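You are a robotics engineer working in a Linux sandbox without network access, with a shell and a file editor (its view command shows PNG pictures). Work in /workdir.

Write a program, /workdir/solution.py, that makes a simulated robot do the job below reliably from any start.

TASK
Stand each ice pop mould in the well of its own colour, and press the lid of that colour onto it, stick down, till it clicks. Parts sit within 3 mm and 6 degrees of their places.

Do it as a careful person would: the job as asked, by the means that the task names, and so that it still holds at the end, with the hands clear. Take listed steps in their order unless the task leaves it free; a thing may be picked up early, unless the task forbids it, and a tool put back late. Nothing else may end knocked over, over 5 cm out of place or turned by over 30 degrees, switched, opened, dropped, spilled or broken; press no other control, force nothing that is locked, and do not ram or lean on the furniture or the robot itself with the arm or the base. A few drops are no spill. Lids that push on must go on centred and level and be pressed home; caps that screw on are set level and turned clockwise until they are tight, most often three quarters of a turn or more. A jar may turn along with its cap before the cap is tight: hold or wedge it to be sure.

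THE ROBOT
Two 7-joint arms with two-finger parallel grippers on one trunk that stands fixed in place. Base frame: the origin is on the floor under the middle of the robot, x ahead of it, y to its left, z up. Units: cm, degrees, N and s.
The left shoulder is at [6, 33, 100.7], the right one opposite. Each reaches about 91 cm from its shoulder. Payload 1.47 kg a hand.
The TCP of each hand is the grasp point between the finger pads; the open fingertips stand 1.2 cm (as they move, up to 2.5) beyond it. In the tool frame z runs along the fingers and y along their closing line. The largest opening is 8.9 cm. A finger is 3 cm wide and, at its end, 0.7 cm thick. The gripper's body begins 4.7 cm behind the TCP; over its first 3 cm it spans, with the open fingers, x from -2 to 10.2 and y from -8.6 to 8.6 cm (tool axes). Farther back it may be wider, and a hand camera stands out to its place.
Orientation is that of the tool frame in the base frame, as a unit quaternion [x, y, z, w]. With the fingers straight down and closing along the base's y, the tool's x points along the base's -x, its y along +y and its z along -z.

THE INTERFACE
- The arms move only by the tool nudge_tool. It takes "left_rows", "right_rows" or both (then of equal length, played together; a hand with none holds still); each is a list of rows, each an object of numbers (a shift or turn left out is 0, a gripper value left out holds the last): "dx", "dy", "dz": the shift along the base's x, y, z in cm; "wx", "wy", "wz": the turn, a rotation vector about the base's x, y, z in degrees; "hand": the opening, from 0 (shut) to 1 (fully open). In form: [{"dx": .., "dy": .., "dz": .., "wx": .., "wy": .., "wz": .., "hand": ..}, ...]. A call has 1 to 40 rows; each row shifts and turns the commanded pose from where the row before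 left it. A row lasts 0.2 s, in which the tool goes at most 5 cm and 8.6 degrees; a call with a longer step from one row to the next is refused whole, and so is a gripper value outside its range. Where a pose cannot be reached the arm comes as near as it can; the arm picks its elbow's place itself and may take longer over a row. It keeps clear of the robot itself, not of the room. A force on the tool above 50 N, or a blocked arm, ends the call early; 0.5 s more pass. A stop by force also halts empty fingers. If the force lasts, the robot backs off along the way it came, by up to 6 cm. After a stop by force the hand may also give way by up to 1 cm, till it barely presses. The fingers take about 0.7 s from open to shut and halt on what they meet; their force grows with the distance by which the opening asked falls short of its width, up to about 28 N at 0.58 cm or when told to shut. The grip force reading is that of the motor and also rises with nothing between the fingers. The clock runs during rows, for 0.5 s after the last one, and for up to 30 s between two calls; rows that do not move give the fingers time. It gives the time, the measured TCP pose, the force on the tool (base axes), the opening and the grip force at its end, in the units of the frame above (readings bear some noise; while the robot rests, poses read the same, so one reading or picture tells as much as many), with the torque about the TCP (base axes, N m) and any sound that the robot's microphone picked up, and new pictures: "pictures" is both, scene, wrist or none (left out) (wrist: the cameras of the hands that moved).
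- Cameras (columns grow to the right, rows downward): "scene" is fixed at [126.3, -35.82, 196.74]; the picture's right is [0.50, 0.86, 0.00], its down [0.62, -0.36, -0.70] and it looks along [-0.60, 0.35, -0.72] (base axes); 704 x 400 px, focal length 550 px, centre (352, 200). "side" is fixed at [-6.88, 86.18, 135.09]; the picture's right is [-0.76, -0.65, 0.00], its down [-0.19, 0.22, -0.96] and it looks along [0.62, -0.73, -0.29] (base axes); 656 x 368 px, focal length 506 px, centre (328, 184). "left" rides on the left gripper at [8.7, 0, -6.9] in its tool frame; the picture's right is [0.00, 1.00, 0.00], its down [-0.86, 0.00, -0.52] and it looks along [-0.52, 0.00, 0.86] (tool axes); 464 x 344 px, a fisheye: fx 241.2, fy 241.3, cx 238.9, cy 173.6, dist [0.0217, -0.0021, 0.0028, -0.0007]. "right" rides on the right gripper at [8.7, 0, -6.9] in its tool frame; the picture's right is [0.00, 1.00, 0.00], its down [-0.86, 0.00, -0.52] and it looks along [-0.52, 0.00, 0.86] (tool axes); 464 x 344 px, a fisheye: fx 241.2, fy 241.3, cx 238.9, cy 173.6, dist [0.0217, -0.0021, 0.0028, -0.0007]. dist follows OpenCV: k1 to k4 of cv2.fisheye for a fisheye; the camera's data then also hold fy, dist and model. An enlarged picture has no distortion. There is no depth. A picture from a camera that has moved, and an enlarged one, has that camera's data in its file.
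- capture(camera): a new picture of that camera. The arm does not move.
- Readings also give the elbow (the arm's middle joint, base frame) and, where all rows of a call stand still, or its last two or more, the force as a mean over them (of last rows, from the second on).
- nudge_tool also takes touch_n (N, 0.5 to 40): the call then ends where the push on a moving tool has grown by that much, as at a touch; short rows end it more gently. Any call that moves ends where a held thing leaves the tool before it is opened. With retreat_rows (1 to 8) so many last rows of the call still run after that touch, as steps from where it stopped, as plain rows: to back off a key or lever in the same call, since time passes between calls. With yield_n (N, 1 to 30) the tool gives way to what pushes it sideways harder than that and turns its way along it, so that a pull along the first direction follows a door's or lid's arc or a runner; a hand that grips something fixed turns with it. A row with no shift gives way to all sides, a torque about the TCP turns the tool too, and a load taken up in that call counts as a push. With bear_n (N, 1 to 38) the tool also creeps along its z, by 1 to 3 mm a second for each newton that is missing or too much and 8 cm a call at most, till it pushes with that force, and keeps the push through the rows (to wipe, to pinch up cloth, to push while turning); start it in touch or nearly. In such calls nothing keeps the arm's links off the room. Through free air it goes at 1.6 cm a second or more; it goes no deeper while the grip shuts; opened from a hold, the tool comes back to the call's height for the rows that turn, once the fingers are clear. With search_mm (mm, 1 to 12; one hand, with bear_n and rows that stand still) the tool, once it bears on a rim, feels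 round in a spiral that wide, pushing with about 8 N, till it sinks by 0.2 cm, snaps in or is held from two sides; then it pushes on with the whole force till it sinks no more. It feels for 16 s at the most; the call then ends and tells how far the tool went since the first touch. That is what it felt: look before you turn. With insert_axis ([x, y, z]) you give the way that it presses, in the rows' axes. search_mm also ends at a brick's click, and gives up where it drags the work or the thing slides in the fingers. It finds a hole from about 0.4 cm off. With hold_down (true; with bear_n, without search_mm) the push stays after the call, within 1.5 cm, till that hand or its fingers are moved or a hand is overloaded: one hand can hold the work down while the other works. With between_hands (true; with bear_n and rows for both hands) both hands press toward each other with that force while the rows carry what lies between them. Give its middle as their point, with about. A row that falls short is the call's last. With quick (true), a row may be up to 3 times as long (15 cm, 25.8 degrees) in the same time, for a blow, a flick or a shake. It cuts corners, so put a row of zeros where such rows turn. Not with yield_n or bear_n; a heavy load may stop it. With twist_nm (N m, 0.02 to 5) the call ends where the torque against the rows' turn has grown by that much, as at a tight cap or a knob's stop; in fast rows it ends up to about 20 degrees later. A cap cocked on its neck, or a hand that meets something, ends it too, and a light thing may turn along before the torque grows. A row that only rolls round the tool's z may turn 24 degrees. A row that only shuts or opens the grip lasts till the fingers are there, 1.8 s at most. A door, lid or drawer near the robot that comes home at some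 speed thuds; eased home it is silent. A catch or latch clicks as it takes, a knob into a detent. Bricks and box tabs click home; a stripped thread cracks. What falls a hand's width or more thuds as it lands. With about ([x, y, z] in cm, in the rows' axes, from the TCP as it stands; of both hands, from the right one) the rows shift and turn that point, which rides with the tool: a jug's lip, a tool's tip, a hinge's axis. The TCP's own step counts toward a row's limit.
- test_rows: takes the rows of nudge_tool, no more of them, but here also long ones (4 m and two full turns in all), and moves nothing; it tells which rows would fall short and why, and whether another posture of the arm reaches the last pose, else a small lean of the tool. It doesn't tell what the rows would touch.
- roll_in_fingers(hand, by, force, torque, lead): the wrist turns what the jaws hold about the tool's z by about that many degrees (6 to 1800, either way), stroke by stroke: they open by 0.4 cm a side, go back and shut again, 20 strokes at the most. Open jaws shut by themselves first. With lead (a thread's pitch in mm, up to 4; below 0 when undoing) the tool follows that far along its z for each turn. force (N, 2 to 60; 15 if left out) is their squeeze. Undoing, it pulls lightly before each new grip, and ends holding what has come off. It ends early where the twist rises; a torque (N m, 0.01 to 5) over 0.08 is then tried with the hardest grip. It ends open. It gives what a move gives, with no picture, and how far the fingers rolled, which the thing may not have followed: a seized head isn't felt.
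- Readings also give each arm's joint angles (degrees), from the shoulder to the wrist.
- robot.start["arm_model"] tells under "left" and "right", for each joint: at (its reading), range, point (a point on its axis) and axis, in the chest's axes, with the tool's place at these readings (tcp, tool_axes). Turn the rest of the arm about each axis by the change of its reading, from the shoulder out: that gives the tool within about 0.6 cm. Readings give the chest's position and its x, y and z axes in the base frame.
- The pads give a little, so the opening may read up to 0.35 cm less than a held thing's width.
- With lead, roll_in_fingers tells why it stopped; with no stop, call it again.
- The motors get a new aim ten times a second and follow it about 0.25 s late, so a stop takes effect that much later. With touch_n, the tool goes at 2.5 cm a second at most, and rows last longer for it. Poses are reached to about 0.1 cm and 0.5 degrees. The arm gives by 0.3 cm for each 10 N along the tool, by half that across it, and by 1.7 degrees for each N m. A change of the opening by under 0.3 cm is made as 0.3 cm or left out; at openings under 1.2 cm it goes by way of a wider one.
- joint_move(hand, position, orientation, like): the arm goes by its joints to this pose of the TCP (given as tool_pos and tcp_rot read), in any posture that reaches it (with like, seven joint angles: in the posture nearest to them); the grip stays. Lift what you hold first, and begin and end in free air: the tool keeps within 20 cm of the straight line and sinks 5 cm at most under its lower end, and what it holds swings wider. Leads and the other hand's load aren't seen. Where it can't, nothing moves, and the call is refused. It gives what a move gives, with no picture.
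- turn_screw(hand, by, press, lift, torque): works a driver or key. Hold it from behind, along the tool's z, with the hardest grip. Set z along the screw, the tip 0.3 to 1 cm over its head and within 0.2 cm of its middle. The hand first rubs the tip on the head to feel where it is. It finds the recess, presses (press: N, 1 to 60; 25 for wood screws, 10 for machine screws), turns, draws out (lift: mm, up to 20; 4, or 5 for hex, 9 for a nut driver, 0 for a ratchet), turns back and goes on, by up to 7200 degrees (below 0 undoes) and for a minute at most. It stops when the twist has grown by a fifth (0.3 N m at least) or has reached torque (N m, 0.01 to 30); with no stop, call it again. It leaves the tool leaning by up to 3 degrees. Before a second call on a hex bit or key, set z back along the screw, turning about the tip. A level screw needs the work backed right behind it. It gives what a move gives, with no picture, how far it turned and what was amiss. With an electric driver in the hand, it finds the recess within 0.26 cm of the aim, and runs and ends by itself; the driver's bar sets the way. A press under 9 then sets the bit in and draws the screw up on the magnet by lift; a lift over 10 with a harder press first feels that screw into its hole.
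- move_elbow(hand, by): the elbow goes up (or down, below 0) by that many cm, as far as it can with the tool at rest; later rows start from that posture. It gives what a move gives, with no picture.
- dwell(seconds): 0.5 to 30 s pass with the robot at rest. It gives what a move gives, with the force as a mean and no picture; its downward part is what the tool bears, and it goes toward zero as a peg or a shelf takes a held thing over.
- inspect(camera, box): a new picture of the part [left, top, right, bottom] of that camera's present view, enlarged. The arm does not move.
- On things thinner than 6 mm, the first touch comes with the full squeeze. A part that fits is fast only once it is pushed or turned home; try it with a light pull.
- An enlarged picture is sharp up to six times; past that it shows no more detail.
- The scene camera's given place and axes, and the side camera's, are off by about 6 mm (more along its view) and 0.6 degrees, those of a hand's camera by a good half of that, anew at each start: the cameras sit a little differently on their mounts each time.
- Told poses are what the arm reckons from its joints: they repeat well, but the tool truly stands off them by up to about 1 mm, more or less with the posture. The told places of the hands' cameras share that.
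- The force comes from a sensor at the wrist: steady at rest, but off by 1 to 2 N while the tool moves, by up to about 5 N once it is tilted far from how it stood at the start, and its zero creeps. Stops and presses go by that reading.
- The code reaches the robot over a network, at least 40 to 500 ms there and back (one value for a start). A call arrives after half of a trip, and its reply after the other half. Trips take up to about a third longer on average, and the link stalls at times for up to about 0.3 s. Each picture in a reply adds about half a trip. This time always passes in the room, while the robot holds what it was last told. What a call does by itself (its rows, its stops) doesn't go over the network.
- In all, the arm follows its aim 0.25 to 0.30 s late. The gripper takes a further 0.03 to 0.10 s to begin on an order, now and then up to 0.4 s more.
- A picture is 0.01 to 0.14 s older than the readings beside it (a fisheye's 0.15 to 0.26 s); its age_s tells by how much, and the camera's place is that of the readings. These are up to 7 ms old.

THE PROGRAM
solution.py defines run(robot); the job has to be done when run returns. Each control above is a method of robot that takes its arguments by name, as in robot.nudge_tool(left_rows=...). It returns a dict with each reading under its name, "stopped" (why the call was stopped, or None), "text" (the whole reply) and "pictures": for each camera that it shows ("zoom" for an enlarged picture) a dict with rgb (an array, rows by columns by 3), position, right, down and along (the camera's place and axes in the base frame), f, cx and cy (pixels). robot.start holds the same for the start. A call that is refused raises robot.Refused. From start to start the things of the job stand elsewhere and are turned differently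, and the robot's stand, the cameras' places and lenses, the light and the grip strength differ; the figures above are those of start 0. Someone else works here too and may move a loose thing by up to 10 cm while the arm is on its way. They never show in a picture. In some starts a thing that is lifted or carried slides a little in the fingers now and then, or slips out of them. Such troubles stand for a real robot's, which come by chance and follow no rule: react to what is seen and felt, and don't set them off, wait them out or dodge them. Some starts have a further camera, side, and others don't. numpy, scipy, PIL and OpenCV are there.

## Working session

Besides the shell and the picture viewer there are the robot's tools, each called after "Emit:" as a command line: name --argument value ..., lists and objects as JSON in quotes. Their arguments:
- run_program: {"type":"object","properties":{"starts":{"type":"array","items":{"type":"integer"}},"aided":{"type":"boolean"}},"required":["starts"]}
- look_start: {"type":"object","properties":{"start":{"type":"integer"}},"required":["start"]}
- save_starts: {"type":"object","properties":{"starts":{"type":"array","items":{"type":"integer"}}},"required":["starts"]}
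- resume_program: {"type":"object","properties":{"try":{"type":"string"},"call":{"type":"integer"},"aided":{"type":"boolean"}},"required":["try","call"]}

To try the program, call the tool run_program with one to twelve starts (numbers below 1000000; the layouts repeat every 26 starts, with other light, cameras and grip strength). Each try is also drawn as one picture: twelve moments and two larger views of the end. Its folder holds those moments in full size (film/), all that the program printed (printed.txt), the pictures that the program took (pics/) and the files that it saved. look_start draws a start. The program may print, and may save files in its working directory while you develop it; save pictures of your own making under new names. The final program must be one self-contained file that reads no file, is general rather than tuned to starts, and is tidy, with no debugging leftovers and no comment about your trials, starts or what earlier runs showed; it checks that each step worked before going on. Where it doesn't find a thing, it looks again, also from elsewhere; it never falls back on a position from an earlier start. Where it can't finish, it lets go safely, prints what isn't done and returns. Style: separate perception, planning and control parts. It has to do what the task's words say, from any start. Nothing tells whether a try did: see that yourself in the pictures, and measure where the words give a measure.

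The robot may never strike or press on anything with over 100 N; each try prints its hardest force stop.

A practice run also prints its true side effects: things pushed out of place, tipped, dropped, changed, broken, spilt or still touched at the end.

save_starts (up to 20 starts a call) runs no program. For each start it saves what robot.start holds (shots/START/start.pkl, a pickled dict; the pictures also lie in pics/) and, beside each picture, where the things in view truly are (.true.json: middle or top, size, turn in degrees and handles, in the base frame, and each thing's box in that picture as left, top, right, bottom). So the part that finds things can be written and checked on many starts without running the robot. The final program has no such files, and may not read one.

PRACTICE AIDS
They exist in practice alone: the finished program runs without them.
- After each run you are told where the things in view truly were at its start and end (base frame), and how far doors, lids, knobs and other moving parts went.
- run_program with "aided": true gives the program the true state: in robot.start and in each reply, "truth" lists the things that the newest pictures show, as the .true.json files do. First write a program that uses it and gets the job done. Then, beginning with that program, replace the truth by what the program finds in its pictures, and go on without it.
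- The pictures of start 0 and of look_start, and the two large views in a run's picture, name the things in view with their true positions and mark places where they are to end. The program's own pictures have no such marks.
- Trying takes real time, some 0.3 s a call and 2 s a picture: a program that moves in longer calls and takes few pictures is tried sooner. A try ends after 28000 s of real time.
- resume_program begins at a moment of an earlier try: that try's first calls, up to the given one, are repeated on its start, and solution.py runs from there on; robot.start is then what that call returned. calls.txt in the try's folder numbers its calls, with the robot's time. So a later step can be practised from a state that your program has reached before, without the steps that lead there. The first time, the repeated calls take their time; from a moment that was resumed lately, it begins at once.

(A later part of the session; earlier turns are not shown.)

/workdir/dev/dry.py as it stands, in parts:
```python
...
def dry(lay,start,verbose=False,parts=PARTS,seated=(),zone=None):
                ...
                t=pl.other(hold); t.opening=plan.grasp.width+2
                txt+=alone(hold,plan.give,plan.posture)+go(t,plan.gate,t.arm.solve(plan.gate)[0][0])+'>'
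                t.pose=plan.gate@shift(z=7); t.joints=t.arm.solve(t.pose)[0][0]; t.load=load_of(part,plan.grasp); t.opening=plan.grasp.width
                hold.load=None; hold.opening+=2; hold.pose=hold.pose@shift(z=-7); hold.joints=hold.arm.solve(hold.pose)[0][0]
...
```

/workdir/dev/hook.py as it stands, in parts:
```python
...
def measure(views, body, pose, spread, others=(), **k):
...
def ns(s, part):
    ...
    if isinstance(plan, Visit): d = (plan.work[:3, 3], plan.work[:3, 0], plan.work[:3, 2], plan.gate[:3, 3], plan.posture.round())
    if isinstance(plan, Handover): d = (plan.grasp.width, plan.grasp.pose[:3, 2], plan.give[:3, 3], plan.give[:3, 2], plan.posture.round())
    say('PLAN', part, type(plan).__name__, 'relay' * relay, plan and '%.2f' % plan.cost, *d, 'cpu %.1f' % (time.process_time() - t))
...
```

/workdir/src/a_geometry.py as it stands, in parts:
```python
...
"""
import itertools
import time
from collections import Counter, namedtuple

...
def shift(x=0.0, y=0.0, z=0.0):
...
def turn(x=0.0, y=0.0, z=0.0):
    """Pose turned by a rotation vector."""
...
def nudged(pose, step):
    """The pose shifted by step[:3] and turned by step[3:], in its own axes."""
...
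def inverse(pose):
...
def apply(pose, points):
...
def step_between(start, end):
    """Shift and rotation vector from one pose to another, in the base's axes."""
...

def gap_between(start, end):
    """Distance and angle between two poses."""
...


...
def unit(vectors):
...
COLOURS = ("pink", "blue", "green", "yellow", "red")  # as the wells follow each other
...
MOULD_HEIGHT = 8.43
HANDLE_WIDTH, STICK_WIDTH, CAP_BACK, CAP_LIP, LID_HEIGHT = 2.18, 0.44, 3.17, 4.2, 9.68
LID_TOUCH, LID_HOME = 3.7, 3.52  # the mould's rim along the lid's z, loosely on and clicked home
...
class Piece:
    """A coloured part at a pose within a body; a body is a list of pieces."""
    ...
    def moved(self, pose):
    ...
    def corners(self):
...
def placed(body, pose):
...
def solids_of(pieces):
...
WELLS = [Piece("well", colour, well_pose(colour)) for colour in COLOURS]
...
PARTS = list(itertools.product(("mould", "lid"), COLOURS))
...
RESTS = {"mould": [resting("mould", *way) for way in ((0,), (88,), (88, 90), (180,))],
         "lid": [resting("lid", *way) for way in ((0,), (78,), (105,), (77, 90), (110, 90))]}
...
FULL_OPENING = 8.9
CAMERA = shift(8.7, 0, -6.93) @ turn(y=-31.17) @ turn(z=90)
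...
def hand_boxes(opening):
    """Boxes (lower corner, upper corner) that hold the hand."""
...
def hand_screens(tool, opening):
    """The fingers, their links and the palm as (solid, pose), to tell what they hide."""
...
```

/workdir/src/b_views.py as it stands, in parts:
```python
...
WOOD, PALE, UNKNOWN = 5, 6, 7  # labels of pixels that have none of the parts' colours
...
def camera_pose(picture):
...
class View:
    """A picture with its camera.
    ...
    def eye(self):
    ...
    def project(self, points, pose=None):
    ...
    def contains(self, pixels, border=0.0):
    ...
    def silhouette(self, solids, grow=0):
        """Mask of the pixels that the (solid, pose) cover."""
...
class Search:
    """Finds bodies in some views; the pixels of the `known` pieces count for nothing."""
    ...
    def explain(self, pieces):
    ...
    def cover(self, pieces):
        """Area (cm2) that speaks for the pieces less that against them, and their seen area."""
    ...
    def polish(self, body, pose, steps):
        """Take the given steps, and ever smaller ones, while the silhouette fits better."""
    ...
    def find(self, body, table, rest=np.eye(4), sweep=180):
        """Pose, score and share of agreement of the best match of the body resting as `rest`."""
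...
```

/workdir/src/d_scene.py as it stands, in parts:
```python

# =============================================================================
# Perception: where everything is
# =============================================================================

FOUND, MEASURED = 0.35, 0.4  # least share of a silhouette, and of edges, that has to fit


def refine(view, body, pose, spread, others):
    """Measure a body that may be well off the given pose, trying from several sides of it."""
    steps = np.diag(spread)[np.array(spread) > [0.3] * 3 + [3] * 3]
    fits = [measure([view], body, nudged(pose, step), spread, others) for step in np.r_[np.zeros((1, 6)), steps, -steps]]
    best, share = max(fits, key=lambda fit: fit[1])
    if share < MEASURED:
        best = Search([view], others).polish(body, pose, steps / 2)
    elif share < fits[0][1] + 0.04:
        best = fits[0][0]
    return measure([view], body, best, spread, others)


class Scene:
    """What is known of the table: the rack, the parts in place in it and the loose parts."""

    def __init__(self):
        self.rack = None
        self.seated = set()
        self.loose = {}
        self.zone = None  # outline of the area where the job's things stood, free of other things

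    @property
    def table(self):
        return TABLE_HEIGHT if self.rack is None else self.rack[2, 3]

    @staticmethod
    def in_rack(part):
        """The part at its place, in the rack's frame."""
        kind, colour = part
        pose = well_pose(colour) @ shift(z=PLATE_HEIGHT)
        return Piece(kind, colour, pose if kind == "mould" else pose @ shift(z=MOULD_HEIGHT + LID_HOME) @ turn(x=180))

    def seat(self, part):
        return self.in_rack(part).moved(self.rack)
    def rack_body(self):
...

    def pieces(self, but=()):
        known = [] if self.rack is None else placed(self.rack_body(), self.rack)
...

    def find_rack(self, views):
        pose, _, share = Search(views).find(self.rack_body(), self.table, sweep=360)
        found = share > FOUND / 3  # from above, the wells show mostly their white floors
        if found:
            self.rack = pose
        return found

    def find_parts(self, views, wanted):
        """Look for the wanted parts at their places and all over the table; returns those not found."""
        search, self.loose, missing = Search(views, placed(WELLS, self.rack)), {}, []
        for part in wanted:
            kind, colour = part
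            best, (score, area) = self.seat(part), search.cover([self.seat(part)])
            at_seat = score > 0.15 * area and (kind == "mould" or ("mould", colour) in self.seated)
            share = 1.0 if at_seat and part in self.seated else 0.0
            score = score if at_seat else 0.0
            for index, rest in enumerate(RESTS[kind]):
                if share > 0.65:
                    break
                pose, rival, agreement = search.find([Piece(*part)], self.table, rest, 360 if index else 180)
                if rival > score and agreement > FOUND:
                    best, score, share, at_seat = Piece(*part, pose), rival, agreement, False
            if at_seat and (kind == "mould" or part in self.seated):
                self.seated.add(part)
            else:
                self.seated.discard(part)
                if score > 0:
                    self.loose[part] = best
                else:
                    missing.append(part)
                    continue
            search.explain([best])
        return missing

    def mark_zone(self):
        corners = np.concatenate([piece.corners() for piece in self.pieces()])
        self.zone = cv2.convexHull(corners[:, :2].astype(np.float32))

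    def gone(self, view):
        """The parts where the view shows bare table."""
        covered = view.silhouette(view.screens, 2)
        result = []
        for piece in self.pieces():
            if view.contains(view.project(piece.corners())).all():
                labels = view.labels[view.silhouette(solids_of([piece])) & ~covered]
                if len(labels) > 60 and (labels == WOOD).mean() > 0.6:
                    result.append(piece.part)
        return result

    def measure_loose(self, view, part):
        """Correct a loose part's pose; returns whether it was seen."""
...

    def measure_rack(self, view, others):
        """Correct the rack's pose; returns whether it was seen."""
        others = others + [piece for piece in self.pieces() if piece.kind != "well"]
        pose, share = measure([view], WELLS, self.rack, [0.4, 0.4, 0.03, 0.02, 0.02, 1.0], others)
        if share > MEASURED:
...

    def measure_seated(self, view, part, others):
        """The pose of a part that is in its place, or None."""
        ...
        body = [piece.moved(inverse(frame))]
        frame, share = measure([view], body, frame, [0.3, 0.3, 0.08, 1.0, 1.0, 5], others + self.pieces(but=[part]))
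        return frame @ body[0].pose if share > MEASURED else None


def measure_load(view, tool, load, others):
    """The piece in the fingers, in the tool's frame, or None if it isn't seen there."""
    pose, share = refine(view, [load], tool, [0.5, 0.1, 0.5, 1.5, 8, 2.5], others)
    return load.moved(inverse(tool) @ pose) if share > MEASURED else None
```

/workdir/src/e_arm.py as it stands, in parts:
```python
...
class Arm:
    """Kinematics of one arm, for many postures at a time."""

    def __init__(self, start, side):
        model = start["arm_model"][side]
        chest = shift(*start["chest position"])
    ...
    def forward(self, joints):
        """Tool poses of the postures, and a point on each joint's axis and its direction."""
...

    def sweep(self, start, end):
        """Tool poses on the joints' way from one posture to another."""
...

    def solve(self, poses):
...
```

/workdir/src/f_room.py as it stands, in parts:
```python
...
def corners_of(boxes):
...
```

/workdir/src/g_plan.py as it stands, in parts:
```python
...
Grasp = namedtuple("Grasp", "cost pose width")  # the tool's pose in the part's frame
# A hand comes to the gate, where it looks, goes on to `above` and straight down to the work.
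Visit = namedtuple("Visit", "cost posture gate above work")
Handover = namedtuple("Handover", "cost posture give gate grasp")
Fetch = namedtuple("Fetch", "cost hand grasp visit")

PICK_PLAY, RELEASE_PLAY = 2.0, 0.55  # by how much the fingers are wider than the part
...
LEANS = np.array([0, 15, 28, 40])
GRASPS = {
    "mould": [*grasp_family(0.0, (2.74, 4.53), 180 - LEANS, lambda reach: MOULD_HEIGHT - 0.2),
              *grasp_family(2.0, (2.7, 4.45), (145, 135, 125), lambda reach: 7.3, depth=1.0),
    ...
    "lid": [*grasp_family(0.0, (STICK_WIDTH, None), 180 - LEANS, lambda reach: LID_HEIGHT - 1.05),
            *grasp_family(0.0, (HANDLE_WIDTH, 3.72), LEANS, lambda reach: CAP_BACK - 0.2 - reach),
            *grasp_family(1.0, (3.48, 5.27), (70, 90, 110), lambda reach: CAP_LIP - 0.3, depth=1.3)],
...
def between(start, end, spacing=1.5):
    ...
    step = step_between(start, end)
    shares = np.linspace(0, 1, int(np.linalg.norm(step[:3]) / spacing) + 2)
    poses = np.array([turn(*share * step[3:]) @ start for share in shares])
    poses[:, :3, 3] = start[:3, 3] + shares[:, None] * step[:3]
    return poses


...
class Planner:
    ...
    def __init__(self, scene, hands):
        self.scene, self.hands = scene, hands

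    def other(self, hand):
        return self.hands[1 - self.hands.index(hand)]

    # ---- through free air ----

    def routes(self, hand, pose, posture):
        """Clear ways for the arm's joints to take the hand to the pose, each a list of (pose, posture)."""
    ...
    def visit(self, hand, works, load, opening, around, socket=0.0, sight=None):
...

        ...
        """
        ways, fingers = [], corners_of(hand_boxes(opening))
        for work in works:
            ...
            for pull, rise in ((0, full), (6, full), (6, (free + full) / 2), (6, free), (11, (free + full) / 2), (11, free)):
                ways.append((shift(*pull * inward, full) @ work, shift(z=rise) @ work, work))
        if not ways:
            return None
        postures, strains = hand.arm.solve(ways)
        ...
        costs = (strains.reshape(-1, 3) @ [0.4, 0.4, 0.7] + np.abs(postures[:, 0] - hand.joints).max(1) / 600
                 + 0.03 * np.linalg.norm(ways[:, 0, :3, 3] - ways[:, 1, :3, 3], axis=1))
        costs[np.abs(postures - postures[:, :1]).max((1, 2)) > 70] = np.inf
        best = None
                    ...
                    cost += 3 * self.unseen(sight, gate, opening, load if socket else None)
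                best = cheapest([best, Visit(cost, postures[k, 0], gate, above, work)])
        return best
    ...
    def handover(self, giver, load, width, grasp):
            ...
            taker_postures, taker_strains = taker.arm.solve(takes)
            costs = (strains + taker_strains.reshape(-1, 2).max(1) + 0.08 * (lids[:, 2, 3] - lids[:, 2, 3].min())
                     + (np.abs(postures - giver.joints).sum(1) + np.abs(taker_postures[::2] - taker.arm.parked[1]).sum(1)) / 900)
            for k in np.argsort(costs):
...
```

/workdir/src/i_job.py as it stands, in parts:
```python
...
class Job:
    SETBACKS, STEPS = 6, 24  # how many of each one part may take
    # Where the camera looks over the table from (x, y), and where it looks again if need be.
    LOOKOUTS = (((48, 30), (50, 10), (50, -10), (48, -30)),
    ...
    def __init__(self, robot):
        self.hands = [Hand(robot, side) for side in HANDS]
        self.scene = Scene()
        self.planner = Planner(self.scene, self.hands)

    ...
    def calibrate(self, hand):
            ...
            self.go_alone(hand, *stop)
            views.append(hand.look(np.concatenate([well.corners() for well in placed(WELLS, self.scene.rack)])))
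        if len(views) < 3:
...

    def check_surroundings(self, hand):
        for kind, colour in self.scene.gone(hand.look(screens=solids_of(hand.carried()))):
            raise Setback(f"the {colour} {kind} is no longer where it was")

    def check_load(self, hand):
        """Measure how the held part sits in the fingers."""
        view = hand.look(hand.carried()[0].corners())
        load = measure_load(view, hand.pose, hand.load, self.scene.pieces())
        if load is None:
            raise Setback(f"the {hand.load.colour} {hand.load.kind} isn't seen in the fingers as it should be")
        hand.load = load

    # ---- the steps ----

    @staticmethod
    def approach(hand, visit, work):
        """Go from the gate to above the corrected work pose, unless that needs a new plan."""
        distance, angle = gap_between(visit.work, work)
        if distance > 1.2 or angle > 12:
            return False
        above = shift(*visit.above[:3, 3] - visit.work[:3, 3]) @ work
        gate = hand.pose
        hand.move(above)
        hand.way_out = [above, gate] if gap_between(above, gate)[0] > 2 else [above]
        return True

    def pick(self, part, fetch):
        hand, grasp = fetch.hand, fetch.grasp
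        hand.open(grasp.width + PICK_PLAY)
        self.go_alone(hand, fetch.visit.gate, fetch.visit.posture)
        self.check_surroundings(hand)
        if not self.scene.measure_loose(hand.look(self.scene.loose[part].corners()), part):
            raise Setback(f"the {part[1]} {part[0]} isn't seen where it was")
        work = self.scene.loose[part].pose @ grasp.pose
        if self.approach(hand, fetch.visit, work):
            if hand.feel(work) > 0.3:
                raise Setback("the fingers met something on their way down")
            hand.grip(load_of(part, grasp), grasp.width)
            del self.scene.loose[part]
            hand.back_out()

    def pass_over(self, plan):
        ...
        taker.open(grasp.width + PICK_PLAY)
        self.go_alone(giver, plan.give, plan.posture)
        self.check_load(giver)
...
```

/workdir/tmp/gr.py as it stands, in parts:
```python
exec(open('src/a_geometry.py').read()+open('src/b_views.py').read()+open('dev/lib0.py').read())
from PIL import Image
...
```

```bash
cd /workdir; python - <<'E'
def sub(p,*pairs):
    s=open(p).read()
    for a,b in pairs:
        assert s.count(a)==1,(p,a,s.count(a))
        s=s.replace(a,b)
    open(p,'w').write(s)
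def cut(p,a,b,new):
    s=open(p).read(); i=s.index(a); j=s.index(b,i) if b else len(s); open(p,'w').write(s[:i]+new+s[j:])

sub('src/a_geometry.py',('''def gap_between(''','''def stepped(pose, step):
    """The pose shifted by step[:3] and turned by step[3:], in the base's axes."""
    result = turn(*step[3:]) @ pose
    result[:3, 3] = pose[:3, 3] + step[:3]
    return result


def gap_between('''))

sub('src/e_arm.py',('''    """Kinematics of one arm, for many postures at a time."""
''','''    """Kinematics of one arm, for many postures at a time."""
    STIFFNESS = np.array([1500, 1500, 1000, 1000, 1000, 800, 800])  # of the joints, N m a radian
    TOOL_GIVE = np.diag([0.015, 0.015, 0.03])                       # cm for each N, in the tool's axes
'''),('''    def sweep(self, start, end):''','''    def give(self, joints):
        """The step (cm, degrees) by which the tool gives way, as a matrix on the force."""
        (tool,), (points,), (axes,) = self.forward(joints)
        levers = np.cross(axes, tool[:3, 3] - points)
        bends = levers / 100 / self.STIFFNESS[:, None]
        return np.r_[levers.T @ bends + tool[:3, :3] @ self.TOOL_GIVE @ tool[:3, :3].T, np.degrees(axes.T @ bends)]

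    def sweep(self, start, end):'''))

sub('src/g_plan.py',
('''# A hand comes to the gate, where it looks, goes on to `above` and straight down to the work.
Visit = namedtuple("Visit", "cost posture gate above work")
Handover = namedtuple("Handover", "cost posture give gate grasp")
''','''# A hand comes to the gate, where it looks, goes on to `above` and straight down to the work.
# From the height `near` over the work on it may touch something.
Visit = namedtuple("Visit", "cost posture gate above work near")
Handover = namedtuple("Handover", "cost posture gate taker_gate grasp")
'''),
('''(2.74, 4.53), 180 - LEANS''','''(2.76, 4.56), 180 - LEANS'''),
('''(HANDLE_WIDTH, 3.72)''','''(HANDLE_WIDTH, 3.79)'''),
('''    shares = np.linspace(0, 1, int(np.linalg.norm(step[:3]) / spacing) + 2)
    poses = np.array([turn(*share * step[3:]) @ start for share in shares])
    poses[:, :3, 3] = start[:3, 3] + shares[:, None] * step[:3]
    return poses
''','''    return [stepped(start, share * step) for share in np.linspace(0, 1, int(np.linalg.norm(step[:3]) / spacing) + 2)]


def spots_around(work, load, excess):
    """Tool poses to try for a lid that met its mould's rim, by `excess` higher than it was seen to be.

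    A camera judges distance worst, so the likeliest lies along its line of sight; a ring follows.
    """
    lid = work @ load.pose
    axis, across = lid[:3, 2], work[:3, 1]
    sight = unit(apply(lid, [0, 0, CAP_LIP]) - (work @ CAMERA)[:3, 3])
    steep = sight @ axis
    middle = -excess * steep / (steep ** 2 + 0.15) * (sight - steep * axis)
    ring = [0.25 * (np.cos(angle) * np.cross(across, axis) + np.sin(angle) * across)
            for angle in np.radians([0, 180, 60, 240, 120, 300])]
    return [shift(*middle + offset) @ work for offset in [np.zeros(3)] + ring if np.linalg.norm(middle + offset) > 0.1]
'''),
('''        self.scene, self.hands = scene, hands

''','''        self.scene, self.hands = scene, hands
        self.unlucky = []  # gates from which a step went wrong

    def doubts(self, gates):
        """The extra cost of gates that are much like an unlucky one."""
        return sum(2.0 * (np.linalg.norm((gates - gate) * [10, 10, 10, 1], axis=(1, 2)) < 4) for gate in self.unlucky)

'''),
('''        ways, fingers = [], corners_of(hand_boxes(opening))''','''        ways, nears, fingers = [], [], corners_of(hand_boxes(opening))'''),
('''shift(z=rise) @ work, work))
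''','''shift(z=rise) @ work, work))
                nears.append(free)
'''),
('''ways[:, 1, :3, 3], axis=1))
''','''ways[:, 1, :3, 3], axis=1) + self.doubts(ways[:, 0]))
'''),
('''gate, above, work)])''','''gate, above, work, nears[k])])'''),
('''0.08 * (lids[:, 2, 3] - lids[:, 2, 3].min())
''','''0.08 * (lids[:, 2, 3] - lids[:, 2, 3].min()) + self.doubts(gives)
'''))

cut('src/d_scene.py','FOUND, MEASURED','class Scene','''FOUND = 0.35                 # the least share of a silhouette that has to fit
MEASURED, SURE = 0.4, 0.7    # the least share of edges that has to fit, and one that leaves no doubt


def refine(view, body, pose, spread, others):
    """Measure a body that may be well off the given pose, if need be starting from all sides of it."""
    first = measure([view], body, pose, spread, others)
    if first[1] > SURE:
        return first
    steps = np.diag(spread)[np.array(spread) > [0.3] * 3 + [3] * 3]
    best = max((measure([view], body, nudged(pose, step), spread, others) for step in np.r_[steps, -steps]),
               key=lambda fit: fit[1])
    if max(best[1], first[1]) < MEASURED:
        return measure([view], body, Search([view], others).polish(body, pose, steps / 2), spread, others)
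    return measure([view], body, best[0], spread, others) if best[1] > first[1] + 0.04 else first


''')
cut('src/d_scene.py','    def find_rack','    def mark_zone','''    def find_rack(self, views):
        """Look for the rack all over the table; returns whether it was found."""
        search, body = Search(views), self.rack_body()
        pose, score, share = search.find(body, self.table, sweep=360)
        if share < FOUND / 3:  # from above, the wells show mostly their white floors
            return False
        if self.rack is None:
            self.rack = pose
        else:
            start = self.rack if search.cover(placed(body, self.rack))[0] > 0.8 * score else pose
            self.rack = measure(views, body, start, RACK_SPREAD, self.loose.values())[0]
        return True

    def forget(self, part):
        self.seated.discard(part)
        self.loose.pop(part, None)

    def find_parts(self, views, wanted):
        """Look for the wanted parts: where they were, else everywhere. Returns those that aren't found."""
        known = self.pieces()
        for piece in known[len(WELLS):]:
            score, area = Search(views, [other for other in known if other is not piece]).cover([piece])
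            if area > 6 and score < area * (0.0 if piece.part in self.seated else 0.6):
                self.forget(piece.part)
        search = Search(views, self.pieces())
        return [part for part in wanted
                if part not in self.seated and part not in self.loose and not self.find_part(search, part)]

    def find_part(self, search, part):
        """Look for a part at its place and all over the table; returns whether it was found."""
        kind, colour = part
        seat, best, best_score = self.seat(part), None, 0.0
        score, area = search.cover([seat])
        if area > 6 and score > FOUND * area and (kind == "mould" or ("mould", colour) in self.seated):
            best, best_score = seat, score
        for index, rest in enumerate(RESTS[kind]):
            pose, score, share = search.find([Piece(*part)], self.table, rest, 360 if index else 180)
            if score > best_score and share > FOUND:
                best, best_score = Piece(*part, pose), score
                if share > 0.75:
                    break
        if best is None:
            return False
        if best is seat and kind == "mould":
            self.seated.add(part)
        else:
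            self.loose[part] = best  # a lid counts as loose till it is heard to click
        search.explain([best])
        return True

''')
cut('src/d_scene.py','    def gone','    def measure_loose','''    def gone(self, view):
        """The loose parts in whose place the view shows bare table."""
        covered, result = view.silhouette(view.screens, 2), []
        for part, piece in self.loose.items():
            if view.contains(view.project(piece.corners())).all():
                labels = view.labels[view.silhouette(solids_of([piece])) & ~covered]
                if (len(labels) > 60 and (labels == WOOD).mean() > 0.6
                        and (labels == COLOURS.index(piece.colour)).mean() < 0.12):
                    result.append(part)
        return result

''')
sub('src/d_scene.py',
('''measure([view], WELLS, self.rack, [0.4, 0.4, 0.03, 0.02, 0.02, 1.0], others)''','''refine(view, WELLS, self.rack, RACK_SPREAD, others)'''),
('''measure([view], body, frame, [0.3, 0.3, 0.08, 1.0, 1.0, 5], others + self.pieces(but=[part]))''','''refine(view, body, frame, [0.4, 0.4, 0.08, 1.0, 1.0, 3], others + self.pieces(but=[part]))'''),
('''

def refine(''','''RACK_SPREAD = [0.4, 0.4, 0.03, 0.02, 0.02, 1.0]
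LOAD_SPREAD = [0.5, 0.1, 0.5, 1.5, 8, 2.5]  # a held part moves mostly in the plane of the pads


def refine('''))
cut('src/d_scene.py','def measure_load',None,'''def measure_load(view, tool, load, others):
    """The piece in the fingers, in the tool's frame, or None if it isn't seen there."""
    pose, share = refine(view, [load], tool, LOAD_SPREAD, others)
    return load.moved(inverse(tool) @ pose) if share > MEASURED else None


def find_load(view, tool, load, others):
    """Roughly where a piece is that has swung or slid far in the fingers, in the tool's frame."""
    search = Search([view], others)
    pose = max((tool @ turn(y=angle) for angle in range(-120, 121, 10)),
               key=lambda trial: search.cover([load.moved(trial)])[0])
    return load.moved(inverse(tool) @ search.polish([load], pose, np.diag(LOAD_SPREAD)[[0, 2, 4]]))
''')

open('src/h_hand.py','w').write('''

# =============================================================================
# Control: one hand
# =============================================================================

class Setback(Exception):
    """A step did not work out; the job looks at the table again and goes on from there."""


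class Hand:
    """Moves one hand and keeps track of its pose and of what it holds."""

    def __init__(self, robot, side):
        self.robot, self.side = robot, side
        self.arm = Arm(robot.start, side)
        self.lens = View(robot.start["pictures"][side])
        self.mount = None     # correction of the camera's told pose, once it is calibrated
        self.load = None      # the held piece, in the tool's frame
        self.held_width = 0.0
        self.way_out = []     # poses by which the hand leaves its present work
        self.clicked = False  # whether a click was heard since the fingers last shut
        self.read(robot.start)
        self.pose = self.measured

    def read(self, reply):
        self.joints, self.force, self.opening, position, rotation = (
            np.array(reply[f"{self.side}_{name}"], float)[()]
            for name in ("joint angles", "wrist_force", "opening", "tool_pos", "tcp_rot"))
        self.measured = shift(*position)
        self.measured[:3, :3] = Rotation.from_quat(rotation).as_matrix()
        self.settled = False

    def carried(self):
        """The held piece in the base frame, as a list."""
        return [] if self.load is None else [self.load.moved(self.pose)]

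    # ---- moving ----

    def command(self, target, control, **arguments):
        """Call a control that is to end at the target pose; returns whether it was stopped early."""
        reply = control(**arguments)
        self.read(reply)
        self.pose = self.measured if reply["stopped"] else target
        self.clicked |= bool(re.search("heard:.*(snap|click)", reply["text"]))
        if self.load is not None and self.opening < 0.45 * self.held_width:
            lost, self.load = self.load, None
            raise Setback(f"the {lost.colour} {lost.kind} slipped out of the {self.side} hand")
        return bool(reply["stopped"])

    def glide(self, poses, pace=2.5, opening=None, **options):
        """Go straight from pose to pose at that many cm a row, and set the fingers on the way."""
        rows = []
        for start, end in zip([self.pose] + poses, poses):
            step = step_between(start, end)
            count = int(max(np.linalg.norm(step[:3]) / pace, np.linalg.norm(step[3:]) / 5)) + 1
            rows += [dict(zip(("dx", "dy", "dz", "wx", "wy", "wz"), map(float, step / count)))] * count
        if opening is not None:
            rows[0] = dict(rows[0], hand=float(min(opening / FULL_OPENING, 1.0)))
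        return self.command(poses[-1], self.robot.nudge_tool, **{f"{self.side}_rows": rows}, **options)

    def expect(self, target):
        distance, angle = gap_between(self.measured, target)
        if distance > 0.8 or angle > 3:
            self.pose = self.measured
            raise Setback(f"the {self.side} hand stopped {distance:.1f} cm and {angle:.0f} degrees short")

    def move(self, poses, opening=None):
        self.glide(poses, opening=opening)
        self.expect(poses[-1])

    def travel(self, stops):
        """Go by the joints from stop to stop; returns whether the robot took that way."""
        for pose, posture in stops:
            try:
                self.command(pose, self.robot.joint_move, hand=self.side, position=pose[:3, 3].tolist(),
                             orientation=Rotation.from_matrix(pose[:3, :3]).as_quat().tolist(), like=posture.tolist())
            except self.robot.Refused:
                return False
            self.expect(pose)
        return True

    def back_out(self):
        if self.way_out:
            self.move(self.way_out)
            self.way_out = []

    # ---- touching ----

    def glide_true(self, target, pace, **options):
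        """Go to the target, making up first for what the arm stands off its aim."""
        aim, self.pose = self.pose, self.measured
        return self.glide([aim, target], pace, **options)

    def feel(self, target):
        """Go straight toward the target till something is in the way; returns how much of the way is left."""
        for _ in range(3):
            start = self.pose
            if not self.glide_true(target, 0.5, touch_n=3.0):
                self.expect(target)
                return 0.0
            left = gap_between(self.pose, target)[0]
            if left < 0.9 or gap_between(start, self.pose)[0] < 0.25:
                break
        return left

    def set_on(self, target, push):
        """Go to the target and so much further that the tool would push on it with that force."""
        self.glide_true(stepped(target, self.arm.give(self.joints) @ push), 0.4)

    def press_till_click(self, axis, zero):
        """Push along the axis, harder step by step and never sideways, then ease off."""
        for push in (15, 25, 34, 42):
            step = self.arm.give(self.joints) @ (push * axis + self.force - zero)
            if self.clicked or self.glide([stepped(self.pose, step)], 0.5):
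                break
        self.glide([self.measured], 1.0)

    # ---- the fingers ----

    def set_fingers(self, opening):
        rows = [{"hand": float(min(opening / FULL_OPENING, 1.0))}]
        self.command(self.pose, self.robot.nudge_tool, **{f"{self.side}_rows": rows})

    def open(self, opening):
        self.load = None
        if abs(self.opening - min(opening, FULL_OPENING)) > 0.3:
            self.set_fingers(opening)

    def grip(self, load, width):
        """Shut the fingers on the load; they open again if they don't meet its width."""
        self.set_fingers(0.0)
        if not max(width - 0.5, 0.5 * width) < self.opening < width + 0.45:
            met = self.opening
            self.open(width + PICK_PLAY)
            raise Setback(f"the fingers shut to {met:.1f} cm on the {load.colour} {load.kind}")
        self.load, self.held_width, self.clicked = load, self.opening, False

    # ---- the camera ----

    def look(self, points=None, screens=()):
        """A view from the hand's camera: all of it, or enlarged around the points."""
        if not self.settled:
            time.sleep(0.4)
            self.settled = True
        mount = np.eye(4) if self.mount is None else self.mount
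        if points is None:
            picture = self.robot.capture(camera=self.side)["pictures"][self.side]
        else:
            pixels = self.lens.project(points, self.pose @ CAMERA @ mount)
            half = np.clip(0.55 * np.ptp(pixels, axis=0).max() + 14, 40, self.lens.size.min() // 2 - 1)
            middle = np.clip((pixels.min(0) + pixels.max(0)) / 2, half, self.lens.size - half)
            corner, size = (middle - half).astype(int), int(2 * half)
            box = [*corner.tolist(), *(corner + size).tolist()]
            picture = self.robot.inspect(camera=self.side, box=box)["pictures"]["zoom"]
        self.pose = camera_pose(picture) @ inverse(CAMERA)
        return View(picture, mount, hand_screens(self.pose, self.opening) + list(screens))
''')
sub('src/a_geometry.py',('import itertools\n','import itertools\nimport re\n'))

cut('src/i_job.py','    def check_surroundings',None,'''    def check_surroundings(self, hand):
        for kind, colour in self.scene.gone(hand.look(screens=solids_of(hand.carried()))):
            self.scene.forget((kind, colour))
            raise Setback(f"the {colour} {kind} is no longer where it was")

    def check_load(self, holder, viewer):
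        """Measure with the viewer's camera how the held part sits in the holder's fingers."""
        screens = [] if viewer is holder else hand_screens(holder.pose, holder.opening)
        guess, others = holder.load, self.scene.pieces()
        for widen in (False, True):
            if widen:
                guess = find_load(viewer.look(screens=screens), holder.pose, guess, others)
            view = viewer.look(guess.moved(holder.pose).corners(), screens)
            load = measure_load(view, holder.pose, guess, others)
            if load is not None:
                holder.load = load
                return
        raise Setback(f"the {guess.colour} {guess.kind} isn't seen in the fingers as it should be")

    def check_place(self, hand, part):
        """Measure the pose at which the part will first touch its place."""
        scene = self.scene
        if part[0] == "mould":
            if not scene.measure_rack(hand.look(scene.rack_corners()), hand.carried()):
                raise Setback("the rack isn't seen where it was")
            return scene.seat(part).pose
        mould = scene.seat(("mould", part[1]))
        pose = scene.measure_seated(hand.look(apply(mould.pose, mould.solids[0].upper)), mould.part, hand.carried())
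        if pose is None:
            raise Setback(f"the {part[1]} mould isn't seen in its well")
        return pose @ shift(z=MOULD_HEIGHT + LID_TOUCH) @ turn(x=180)

    # ---- the steps ----

    def arrive(self, hand, visit):
        self.go_alone(hand, visit.gate, visit.posture)
        self.check_surroundings(hand)
        if hand.load is not None:
            self.check_load(hand, hand)

    @staticmethod
    def approach(hand, visit, work, opening=None):
        """Go from the gate to just over the corrected work pose, unless that needs a new plan."""
        distance, angle = gap_between(visit.work, work)
        if distance > 1.2 or angle > 12:
            return False
        gate, above = hand.pose, shift(*visit.above[:3, 3] - visit.work[:3, 3]) @ work
        hand.way_out = [above, gate] if gap_between(above, gate)[0] > 2 else [above]
        hand.move([above, above, shift(z=visit.near) @ work], opening)
        return True

    @staticmethod
    def take(hand, work, part, grasp):
        hand.open(grasp.width + PICK_PLAY)
        if hand.feel(work) > 0.3:
            raise Setback(f"the fingers met something on their way to the {part[1]} {part[0]}")
        hand.grip(load_of(part, grasp), grasp.width)

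    @staticmethod
    def lower(hand, work, beyond):
        """Lower the load to the work pose, or till it touches up to so far beyond it."""
        height = hand.feel(shift(z=-beyond) @ work) - beyond
        if height > 0.6:
            raise Setback(f"the {hand.load.colour} {hand.load.kind} met something {height:.1f} cm too high")

    def pick(self, part, hand, grasp, visit):
        self.arrive(hand, visit)
        if not self.scene.measure_loose(hand.look(self.scene.loose[part].corners()), part):
            self.scene.forget(part)
            raise Setback(f"the {part[1]} {part[0]} isn't seen where it was")
        work = self.scene.loose[part].pose @ grasp.pose
        if self.approach(hand, visit, work, grasp.width + PICK_PLAY):
            self.take(hand, work, part, grasp)
            self.scene.forget(part)
            hand.back_out()

    def pass_over(self, plan):
        giver, grasp = self.holder, plan.grasp
        taker = self.planner.other(giver)
        self.go_alone(giver, plan.gate, plan.posture)
        self.travel(taker, plan.taker_gate, taker.arm.solve(plan.taker_gate)[0][0])
        self.check_load(giver, taker)
        work = giver.carried()[0].pose @ grasp.pose
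        distance, angle = gap_between(work @ shift(z=-TAKER_BACK), plan.taker_gate)
        if distance > 3 or angle > 12:
            return
        taker.way_out = [work @ shift(z=-TAKER_BACK)]
        taker.move([work @ shift(z=-4.2)], grasp.width + PICK_PLAY)
        self.take(taker, work, giver.load.part, grasp)
        taker.way_out, giver.way_out = [], [giver.pose @ shift(z=-TAKER_BACK)]
        giver.open(giver.opening + PICK_PLAY)
        giver.back_out()
        self.park(giver)

    def put_down(self, visit, checked=True):
        hand = self.holder
        piece = hand.load.moved(visit.work)
        if checked:
            self.arrive(hand, visit)
        else:
            self.go_alone(hand, visit.gate, visit.posture)
        work = piece.pose @ inverse(hand.load.pose)
        if self.approach(hand, visit, work):
            if checked:
                self.lower(hand, work, 0.5)
            else:
                hand.feel(shift(z=-1.0) @ work)
            hand.open(hand.opening + PICK_PLAY)
            self.scene.loose[piece.part] = piece
            hand.back_out()

    def press_on(self, hand, work):
        """Feel the lid over its mould's rim, and press it till it clicks."""
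        axis, step = (work @ hand.load.pose)[:3, 2], CAP_LIP - LID_TOUCH
        lift, zero = shift(*-2.2 * step * axis), hand.force

        def height_at(spot):
            """Set the lid on lightly; returns how far short of the work pose it stays."""
            if gap_between(hand.pose, lift @ spot)[0] > 0.01:
                hand.glide([lift @ spot], 1.0)
            hand.set_on(spot, 6 * axis)
            return (work - hand.measured)[:3, 3] @ axis

        self.lower(hand, lift @ work, 0.0)
        for over_rim in (0.5 * step, -np.inf):  # the second time, the height as it was seen isn't trusted
            first = height_at(work)
            if first > over_rim and not hand.clicked:
                spots = spots_around(work, hand.load, first - step)
                drops = (first - height_at(spot) for spot in spots)
                if next((drop for drop in drops if abs(drop) > 0.6 * step), 0.0) <= 0:
                    height_at(work)
            hand.press_till_click(axis, zero)
            if hand.clicked:
                return
        raise Setback(f"the {hand.load.colour} lid didn't click")

    def seat(self, visit):
        hand, scene = self.holder, self.scene
        part = hand.load.part
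        within = inverse(scene.seat(part).pose) @ visit.work @ hand.load.pose  # one way round or the other
        self.arrive(hand, visit)
        work = self.check_place(hand, part) @ within @ inverse(hand.load.pose)
        if not self.approach(hand, visit, work):
            return
        if part[0] == "mould":
            self.lower(hand, work, 0.5)
        else:
            hand.clicked = False
            self.press_on(hand, work)
        hand.open(hand.opening + RELEASE_PLAY)
        scene.seated.add(part)
        self.planner.unlucky.clear()
        hand.back_out()
        if scene.measure_seated(hand.look(scene.seat(part).corners()), part, []) is None:
            raise Setback(f"the {part[1]} {part[0]} isn't seen in its place")

    def advance(self, part):
        """Take the next step for the part."""
        plan, relay = self.planner.next_step(part)
        if plan is None:
            raise Setback(f"there is no way to get the {part[1]} {part[0]} to its place")
        try:
            if isinstance(plan, Fetch):
                self.pick(part, plan.hand, plan.grasp, plan.visit)
            elif isinstance(plan, Handover):
                self.pass_over(plan)
            elif relay:
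                self.put_down(plan)
            else:
                self.seat(plan)
        except Setback:
            if part not in self.scene.seated:
                self.planner.unlucky.append(plan.visit.gate if isinstance(plan, Fetch) else plan.gate)
            raise

    def give_up(self, hand):
        """Put the held part down on a free spot."""
        visit = next(self.planner.rest_visits(hand, hand.load, hand.opening), None)
        if visit is None:
            raise Setback("there is no free spot on the table")
        self.put_down(visit, checked=False)

    # ---- the whole job ----

    def undone(self):
        return [part for part in PARTS if part not in self.scene.seated]

    def next_part(self, efforts):
        if self.holder is not None:
            return self.holder.load.part
        return next((part for part in PARTS if part in self.scene.loose and efforts[part] < self.EFFORT
                     and (part[0] == "mould" or ("mould", part[1]) in self.scene.seated)), None)

    def run(self):
        """Work till all is done or nothing more can be; returns the parts that are not in place."""
        efforts, steps_since_survey = Counter(), None
        while max(efforts.values(), default=0) < 2 * self.EFFORT:
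            part = None
            try:
                for hand in self.hands:
                    hand.back_out()
                if steps_since_survey is None:
                    self.survey()
                    steps_since_survey = 0
                part = self.next_part(efforts)
                if part is None:
                    if steps_since_survey == 0 or not self.undone():
                        break
                    raise Setback("not all parts were found")
                efforts[part] += 1
                steps_since_survey += 1
                if efforts[part] > self.EFFORT:
                    self.give_up(self.holder)
                else:
                    self.advance(part)
            except (Setback, self.refused) as setback:
                print(f"Setback: {setback}.")
                efforts[part] += 4 if part else 10
                steps_since_survey = None
        for hand in self.hands:
            if hand.load is None:
                with contextlib.suppress(Setback):
                    self.park(hand)
        return self.undone()


def run(robot):
    undone = Job(robot).run()
    print("Not done: " + ", ".join(f"{colour} {kind}" for kind, colour in undone) if undone else "All done.")
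''')
sub('src/i_job.py',('''    SETBACKS, STEPS = 6, 24  # how many of each one part may take
''','''    EFFORT = 32  # that one part may take; a step counts 1 and a setback 4
'''),('''        self.scene = Scene()
''','''        self.refused = robot.Refused
        self.scene = Scene()
'''),('''hand.look(np.concatenate([well.corners() for well in placed(WELLS, self.scene.rack)]))''','''hand.look(self.scene.rack_corners())'''))
sub('src/d_scene.py',('''    def pieces(self, but=()):''','''    def rack_corners(self):
        return np.concatenate([well.corners() for well in placed(WELLS, self.rack)])

    def pieces(self, but=()):'''))
sub('src/a_geometry.py',('import itertools\n','import contextlib\nimport itertools\n'))
E
sed -i 's/plan\.gate,t\.arm\.solve(plan\.gate)/plan.taker_gate,t.arm.solve(plan.taker_gate)/; s/t\.pose=plan\.gate@/t.pose=plan.taker_gate@/; s/plan\.give,/plan.gate,/' dev/dry.py
sed -i 's/plan\.give\[/plan.gate[/g' dev/hook.py
python dev/dry.py tmp/layouts.pkl 0 5; sed -n 1,80p src/i_job.py
```

```text
0 True 46s [52.  6.] -6 mp: Ls0 0(0.1) | mb: Ls0 0(0.6) | mg: Le15 15(0.2) | my: Ls0 0(0.8) | mr: Ls0 0(0.6) | lp: Rs0~>s 0(0.4) | lb: Rs0~>s 0(0.6) | lg: Rs15~>s 0(0.5) | ly: Rs0~>s 0(0.6) | lr: Rs15~>s~ 0(0.6)
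5 True 43s [ 58. -17.] -92 mp: Rs0 0(0.1) | mb: Re15 15(0.1) | mg: Re0 0(0.1) | my: Rs15 15(0.8) | mr: Rs28 28(1.2) | lp: Rs0~>s 15(0.5) | lb: Rs0~>s 28(1.0) | lg: Rs0~>s 40(1.2) | ly: Rs0~>e~ 40(1.5) | lr: Rs0 RELAY0(0.1) Ls15>e~ 15(0.2)


# =============================================================================
# Control: the job
# =============================================================================

class Job:
    EFFORT = 32  # that one part may take; a step counts 1 and a setback 4
    # Where the camera looks over the table from (x, y), and where it looks again if need be.
    LOOKOUTS = (((48, 30), (50, 10), (50, -10), (48, -30)),
                ((62, 42), (38, 45), (62, 18), (62, -18), (38, -48), (62, -45)))

    def __init__(self, robot):
        self.hands = [Hand(robot, side) for side in HANDS]
        self.refused = robot.Refused
        self.scene = Scene()
        self.planner = Planner(self.scene, self.hands)

    @property
    def holder(self):
        return next((hand for hand in self.hands if hand.load is not None), None)

    # ---- moving ----

    def travel(self, hand, pose, posture):
        if max(gap_between(hand.pose, pose)) < 0.8:
            return
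        for refusals in range(4):
            stops = next(itertools.islice(self.planner.routes(hand, pose, posture), refusals, None), None)
            if stops is not None and hand.travel(stops):
                return
        raise Setback(f"the {hand.side} hand has no clear way")

    def park(self, hand):
        self.travel(hand, *hand.arm.parked)

    def go_alone(self, hand, pose, posture):
        self.park(self.planner.other(hand))
        self.travel(hand, pose, posture)

    # ---- looking ----

    def look_around(self, lookouts):
        views, table = [], self.scene.table
        for x, y in lookouts:
            hand = self.holder or self.hands[y < 0]
            options = self.planner.viewpoints(hand, [(x, y, table + 38), (x - 8, y, table + 36)], (max(x, 58), y, table))
            if options:
                self.go_alone(hand, *options[0][1:])
                views.append((hand, hand.look(screens=solids_of(hand.carried()))))
        return views

    def calibrate(self, hand):
        views = []
        for stop in self.planner.calibration_stops(hand):
            self.go_alone(hand, *stop)
            views.append(hand.look(self.scene.rack_corners()))
        if len(views) < 3:
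            raise Setback(f"the {hand.side} camera can't get a view of the rack")
        rough = Search(views).polish(WELLS, self.scene.rack, np.diag([0.4, 0.4, 0.3, 0, 0, 2])[[0, 1, 2, 5]])
        mount, rack, share = calibrate(views, rough, [])
        if share < MEASURED:
            raise Setback(f"the {hand.side} camera's views of the rack don't agree")
        hand.mount, self.scene.rack = mount, rack

    def survey(self):
        """Find the rack and all parts; the cameras are calibrated on the rack the first time."""
        views, missing = [], None
        for lookouts in self.LOOKOUTS:
            views += self.look_around(lookouts)
            if not self.scene.find_rack([view for _, view in views]):
                continue
            for hand in self.hands[::-1]:
                if hand.mount is None:
                    self.calibrate(hand)
            for hand, view in views:
                view.pose = view.told @ hand.mount
            wanted = [part for part in PARTS if self.holder is None or part != self.holder.load.part]
            missing = self.scene.find_parts([view for _, view in views], wanted)
            if not missing:
```

```bash
cd /workdir; ls; ls src dev runs; wc -l src/*.py
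```

```text
__pycache__
bak
dev
pics
runs
shots
solution.py
src
start0
tmp
dev:
build.sh
bundle.py
dry.py
fit0.py
g.py
h.py
hook.py
kin.py
lib0.py
mont.py

runs:
002_start1
003_start0
004_start0
005_start0
006_start9
007_start0
008_start0
009_start0
010_start0
011_start0
012_start0

src:
a_geometry.py
b_views.py
c_fit.py
d_scene.py
e_arm.py
f_room.py
g_plan.py
h_hand.py
i_job.py
  249 src/a_geometry.py
  190 src/b_views.py
  151 src/c_fit.py
  164 src/d_scene.py
   82 src/e_arm.py
   86 src/f_room.py
  308 src/g_plan.py
  157 src/h_hand.py
  315 src/i_job.py
 1702 total
```

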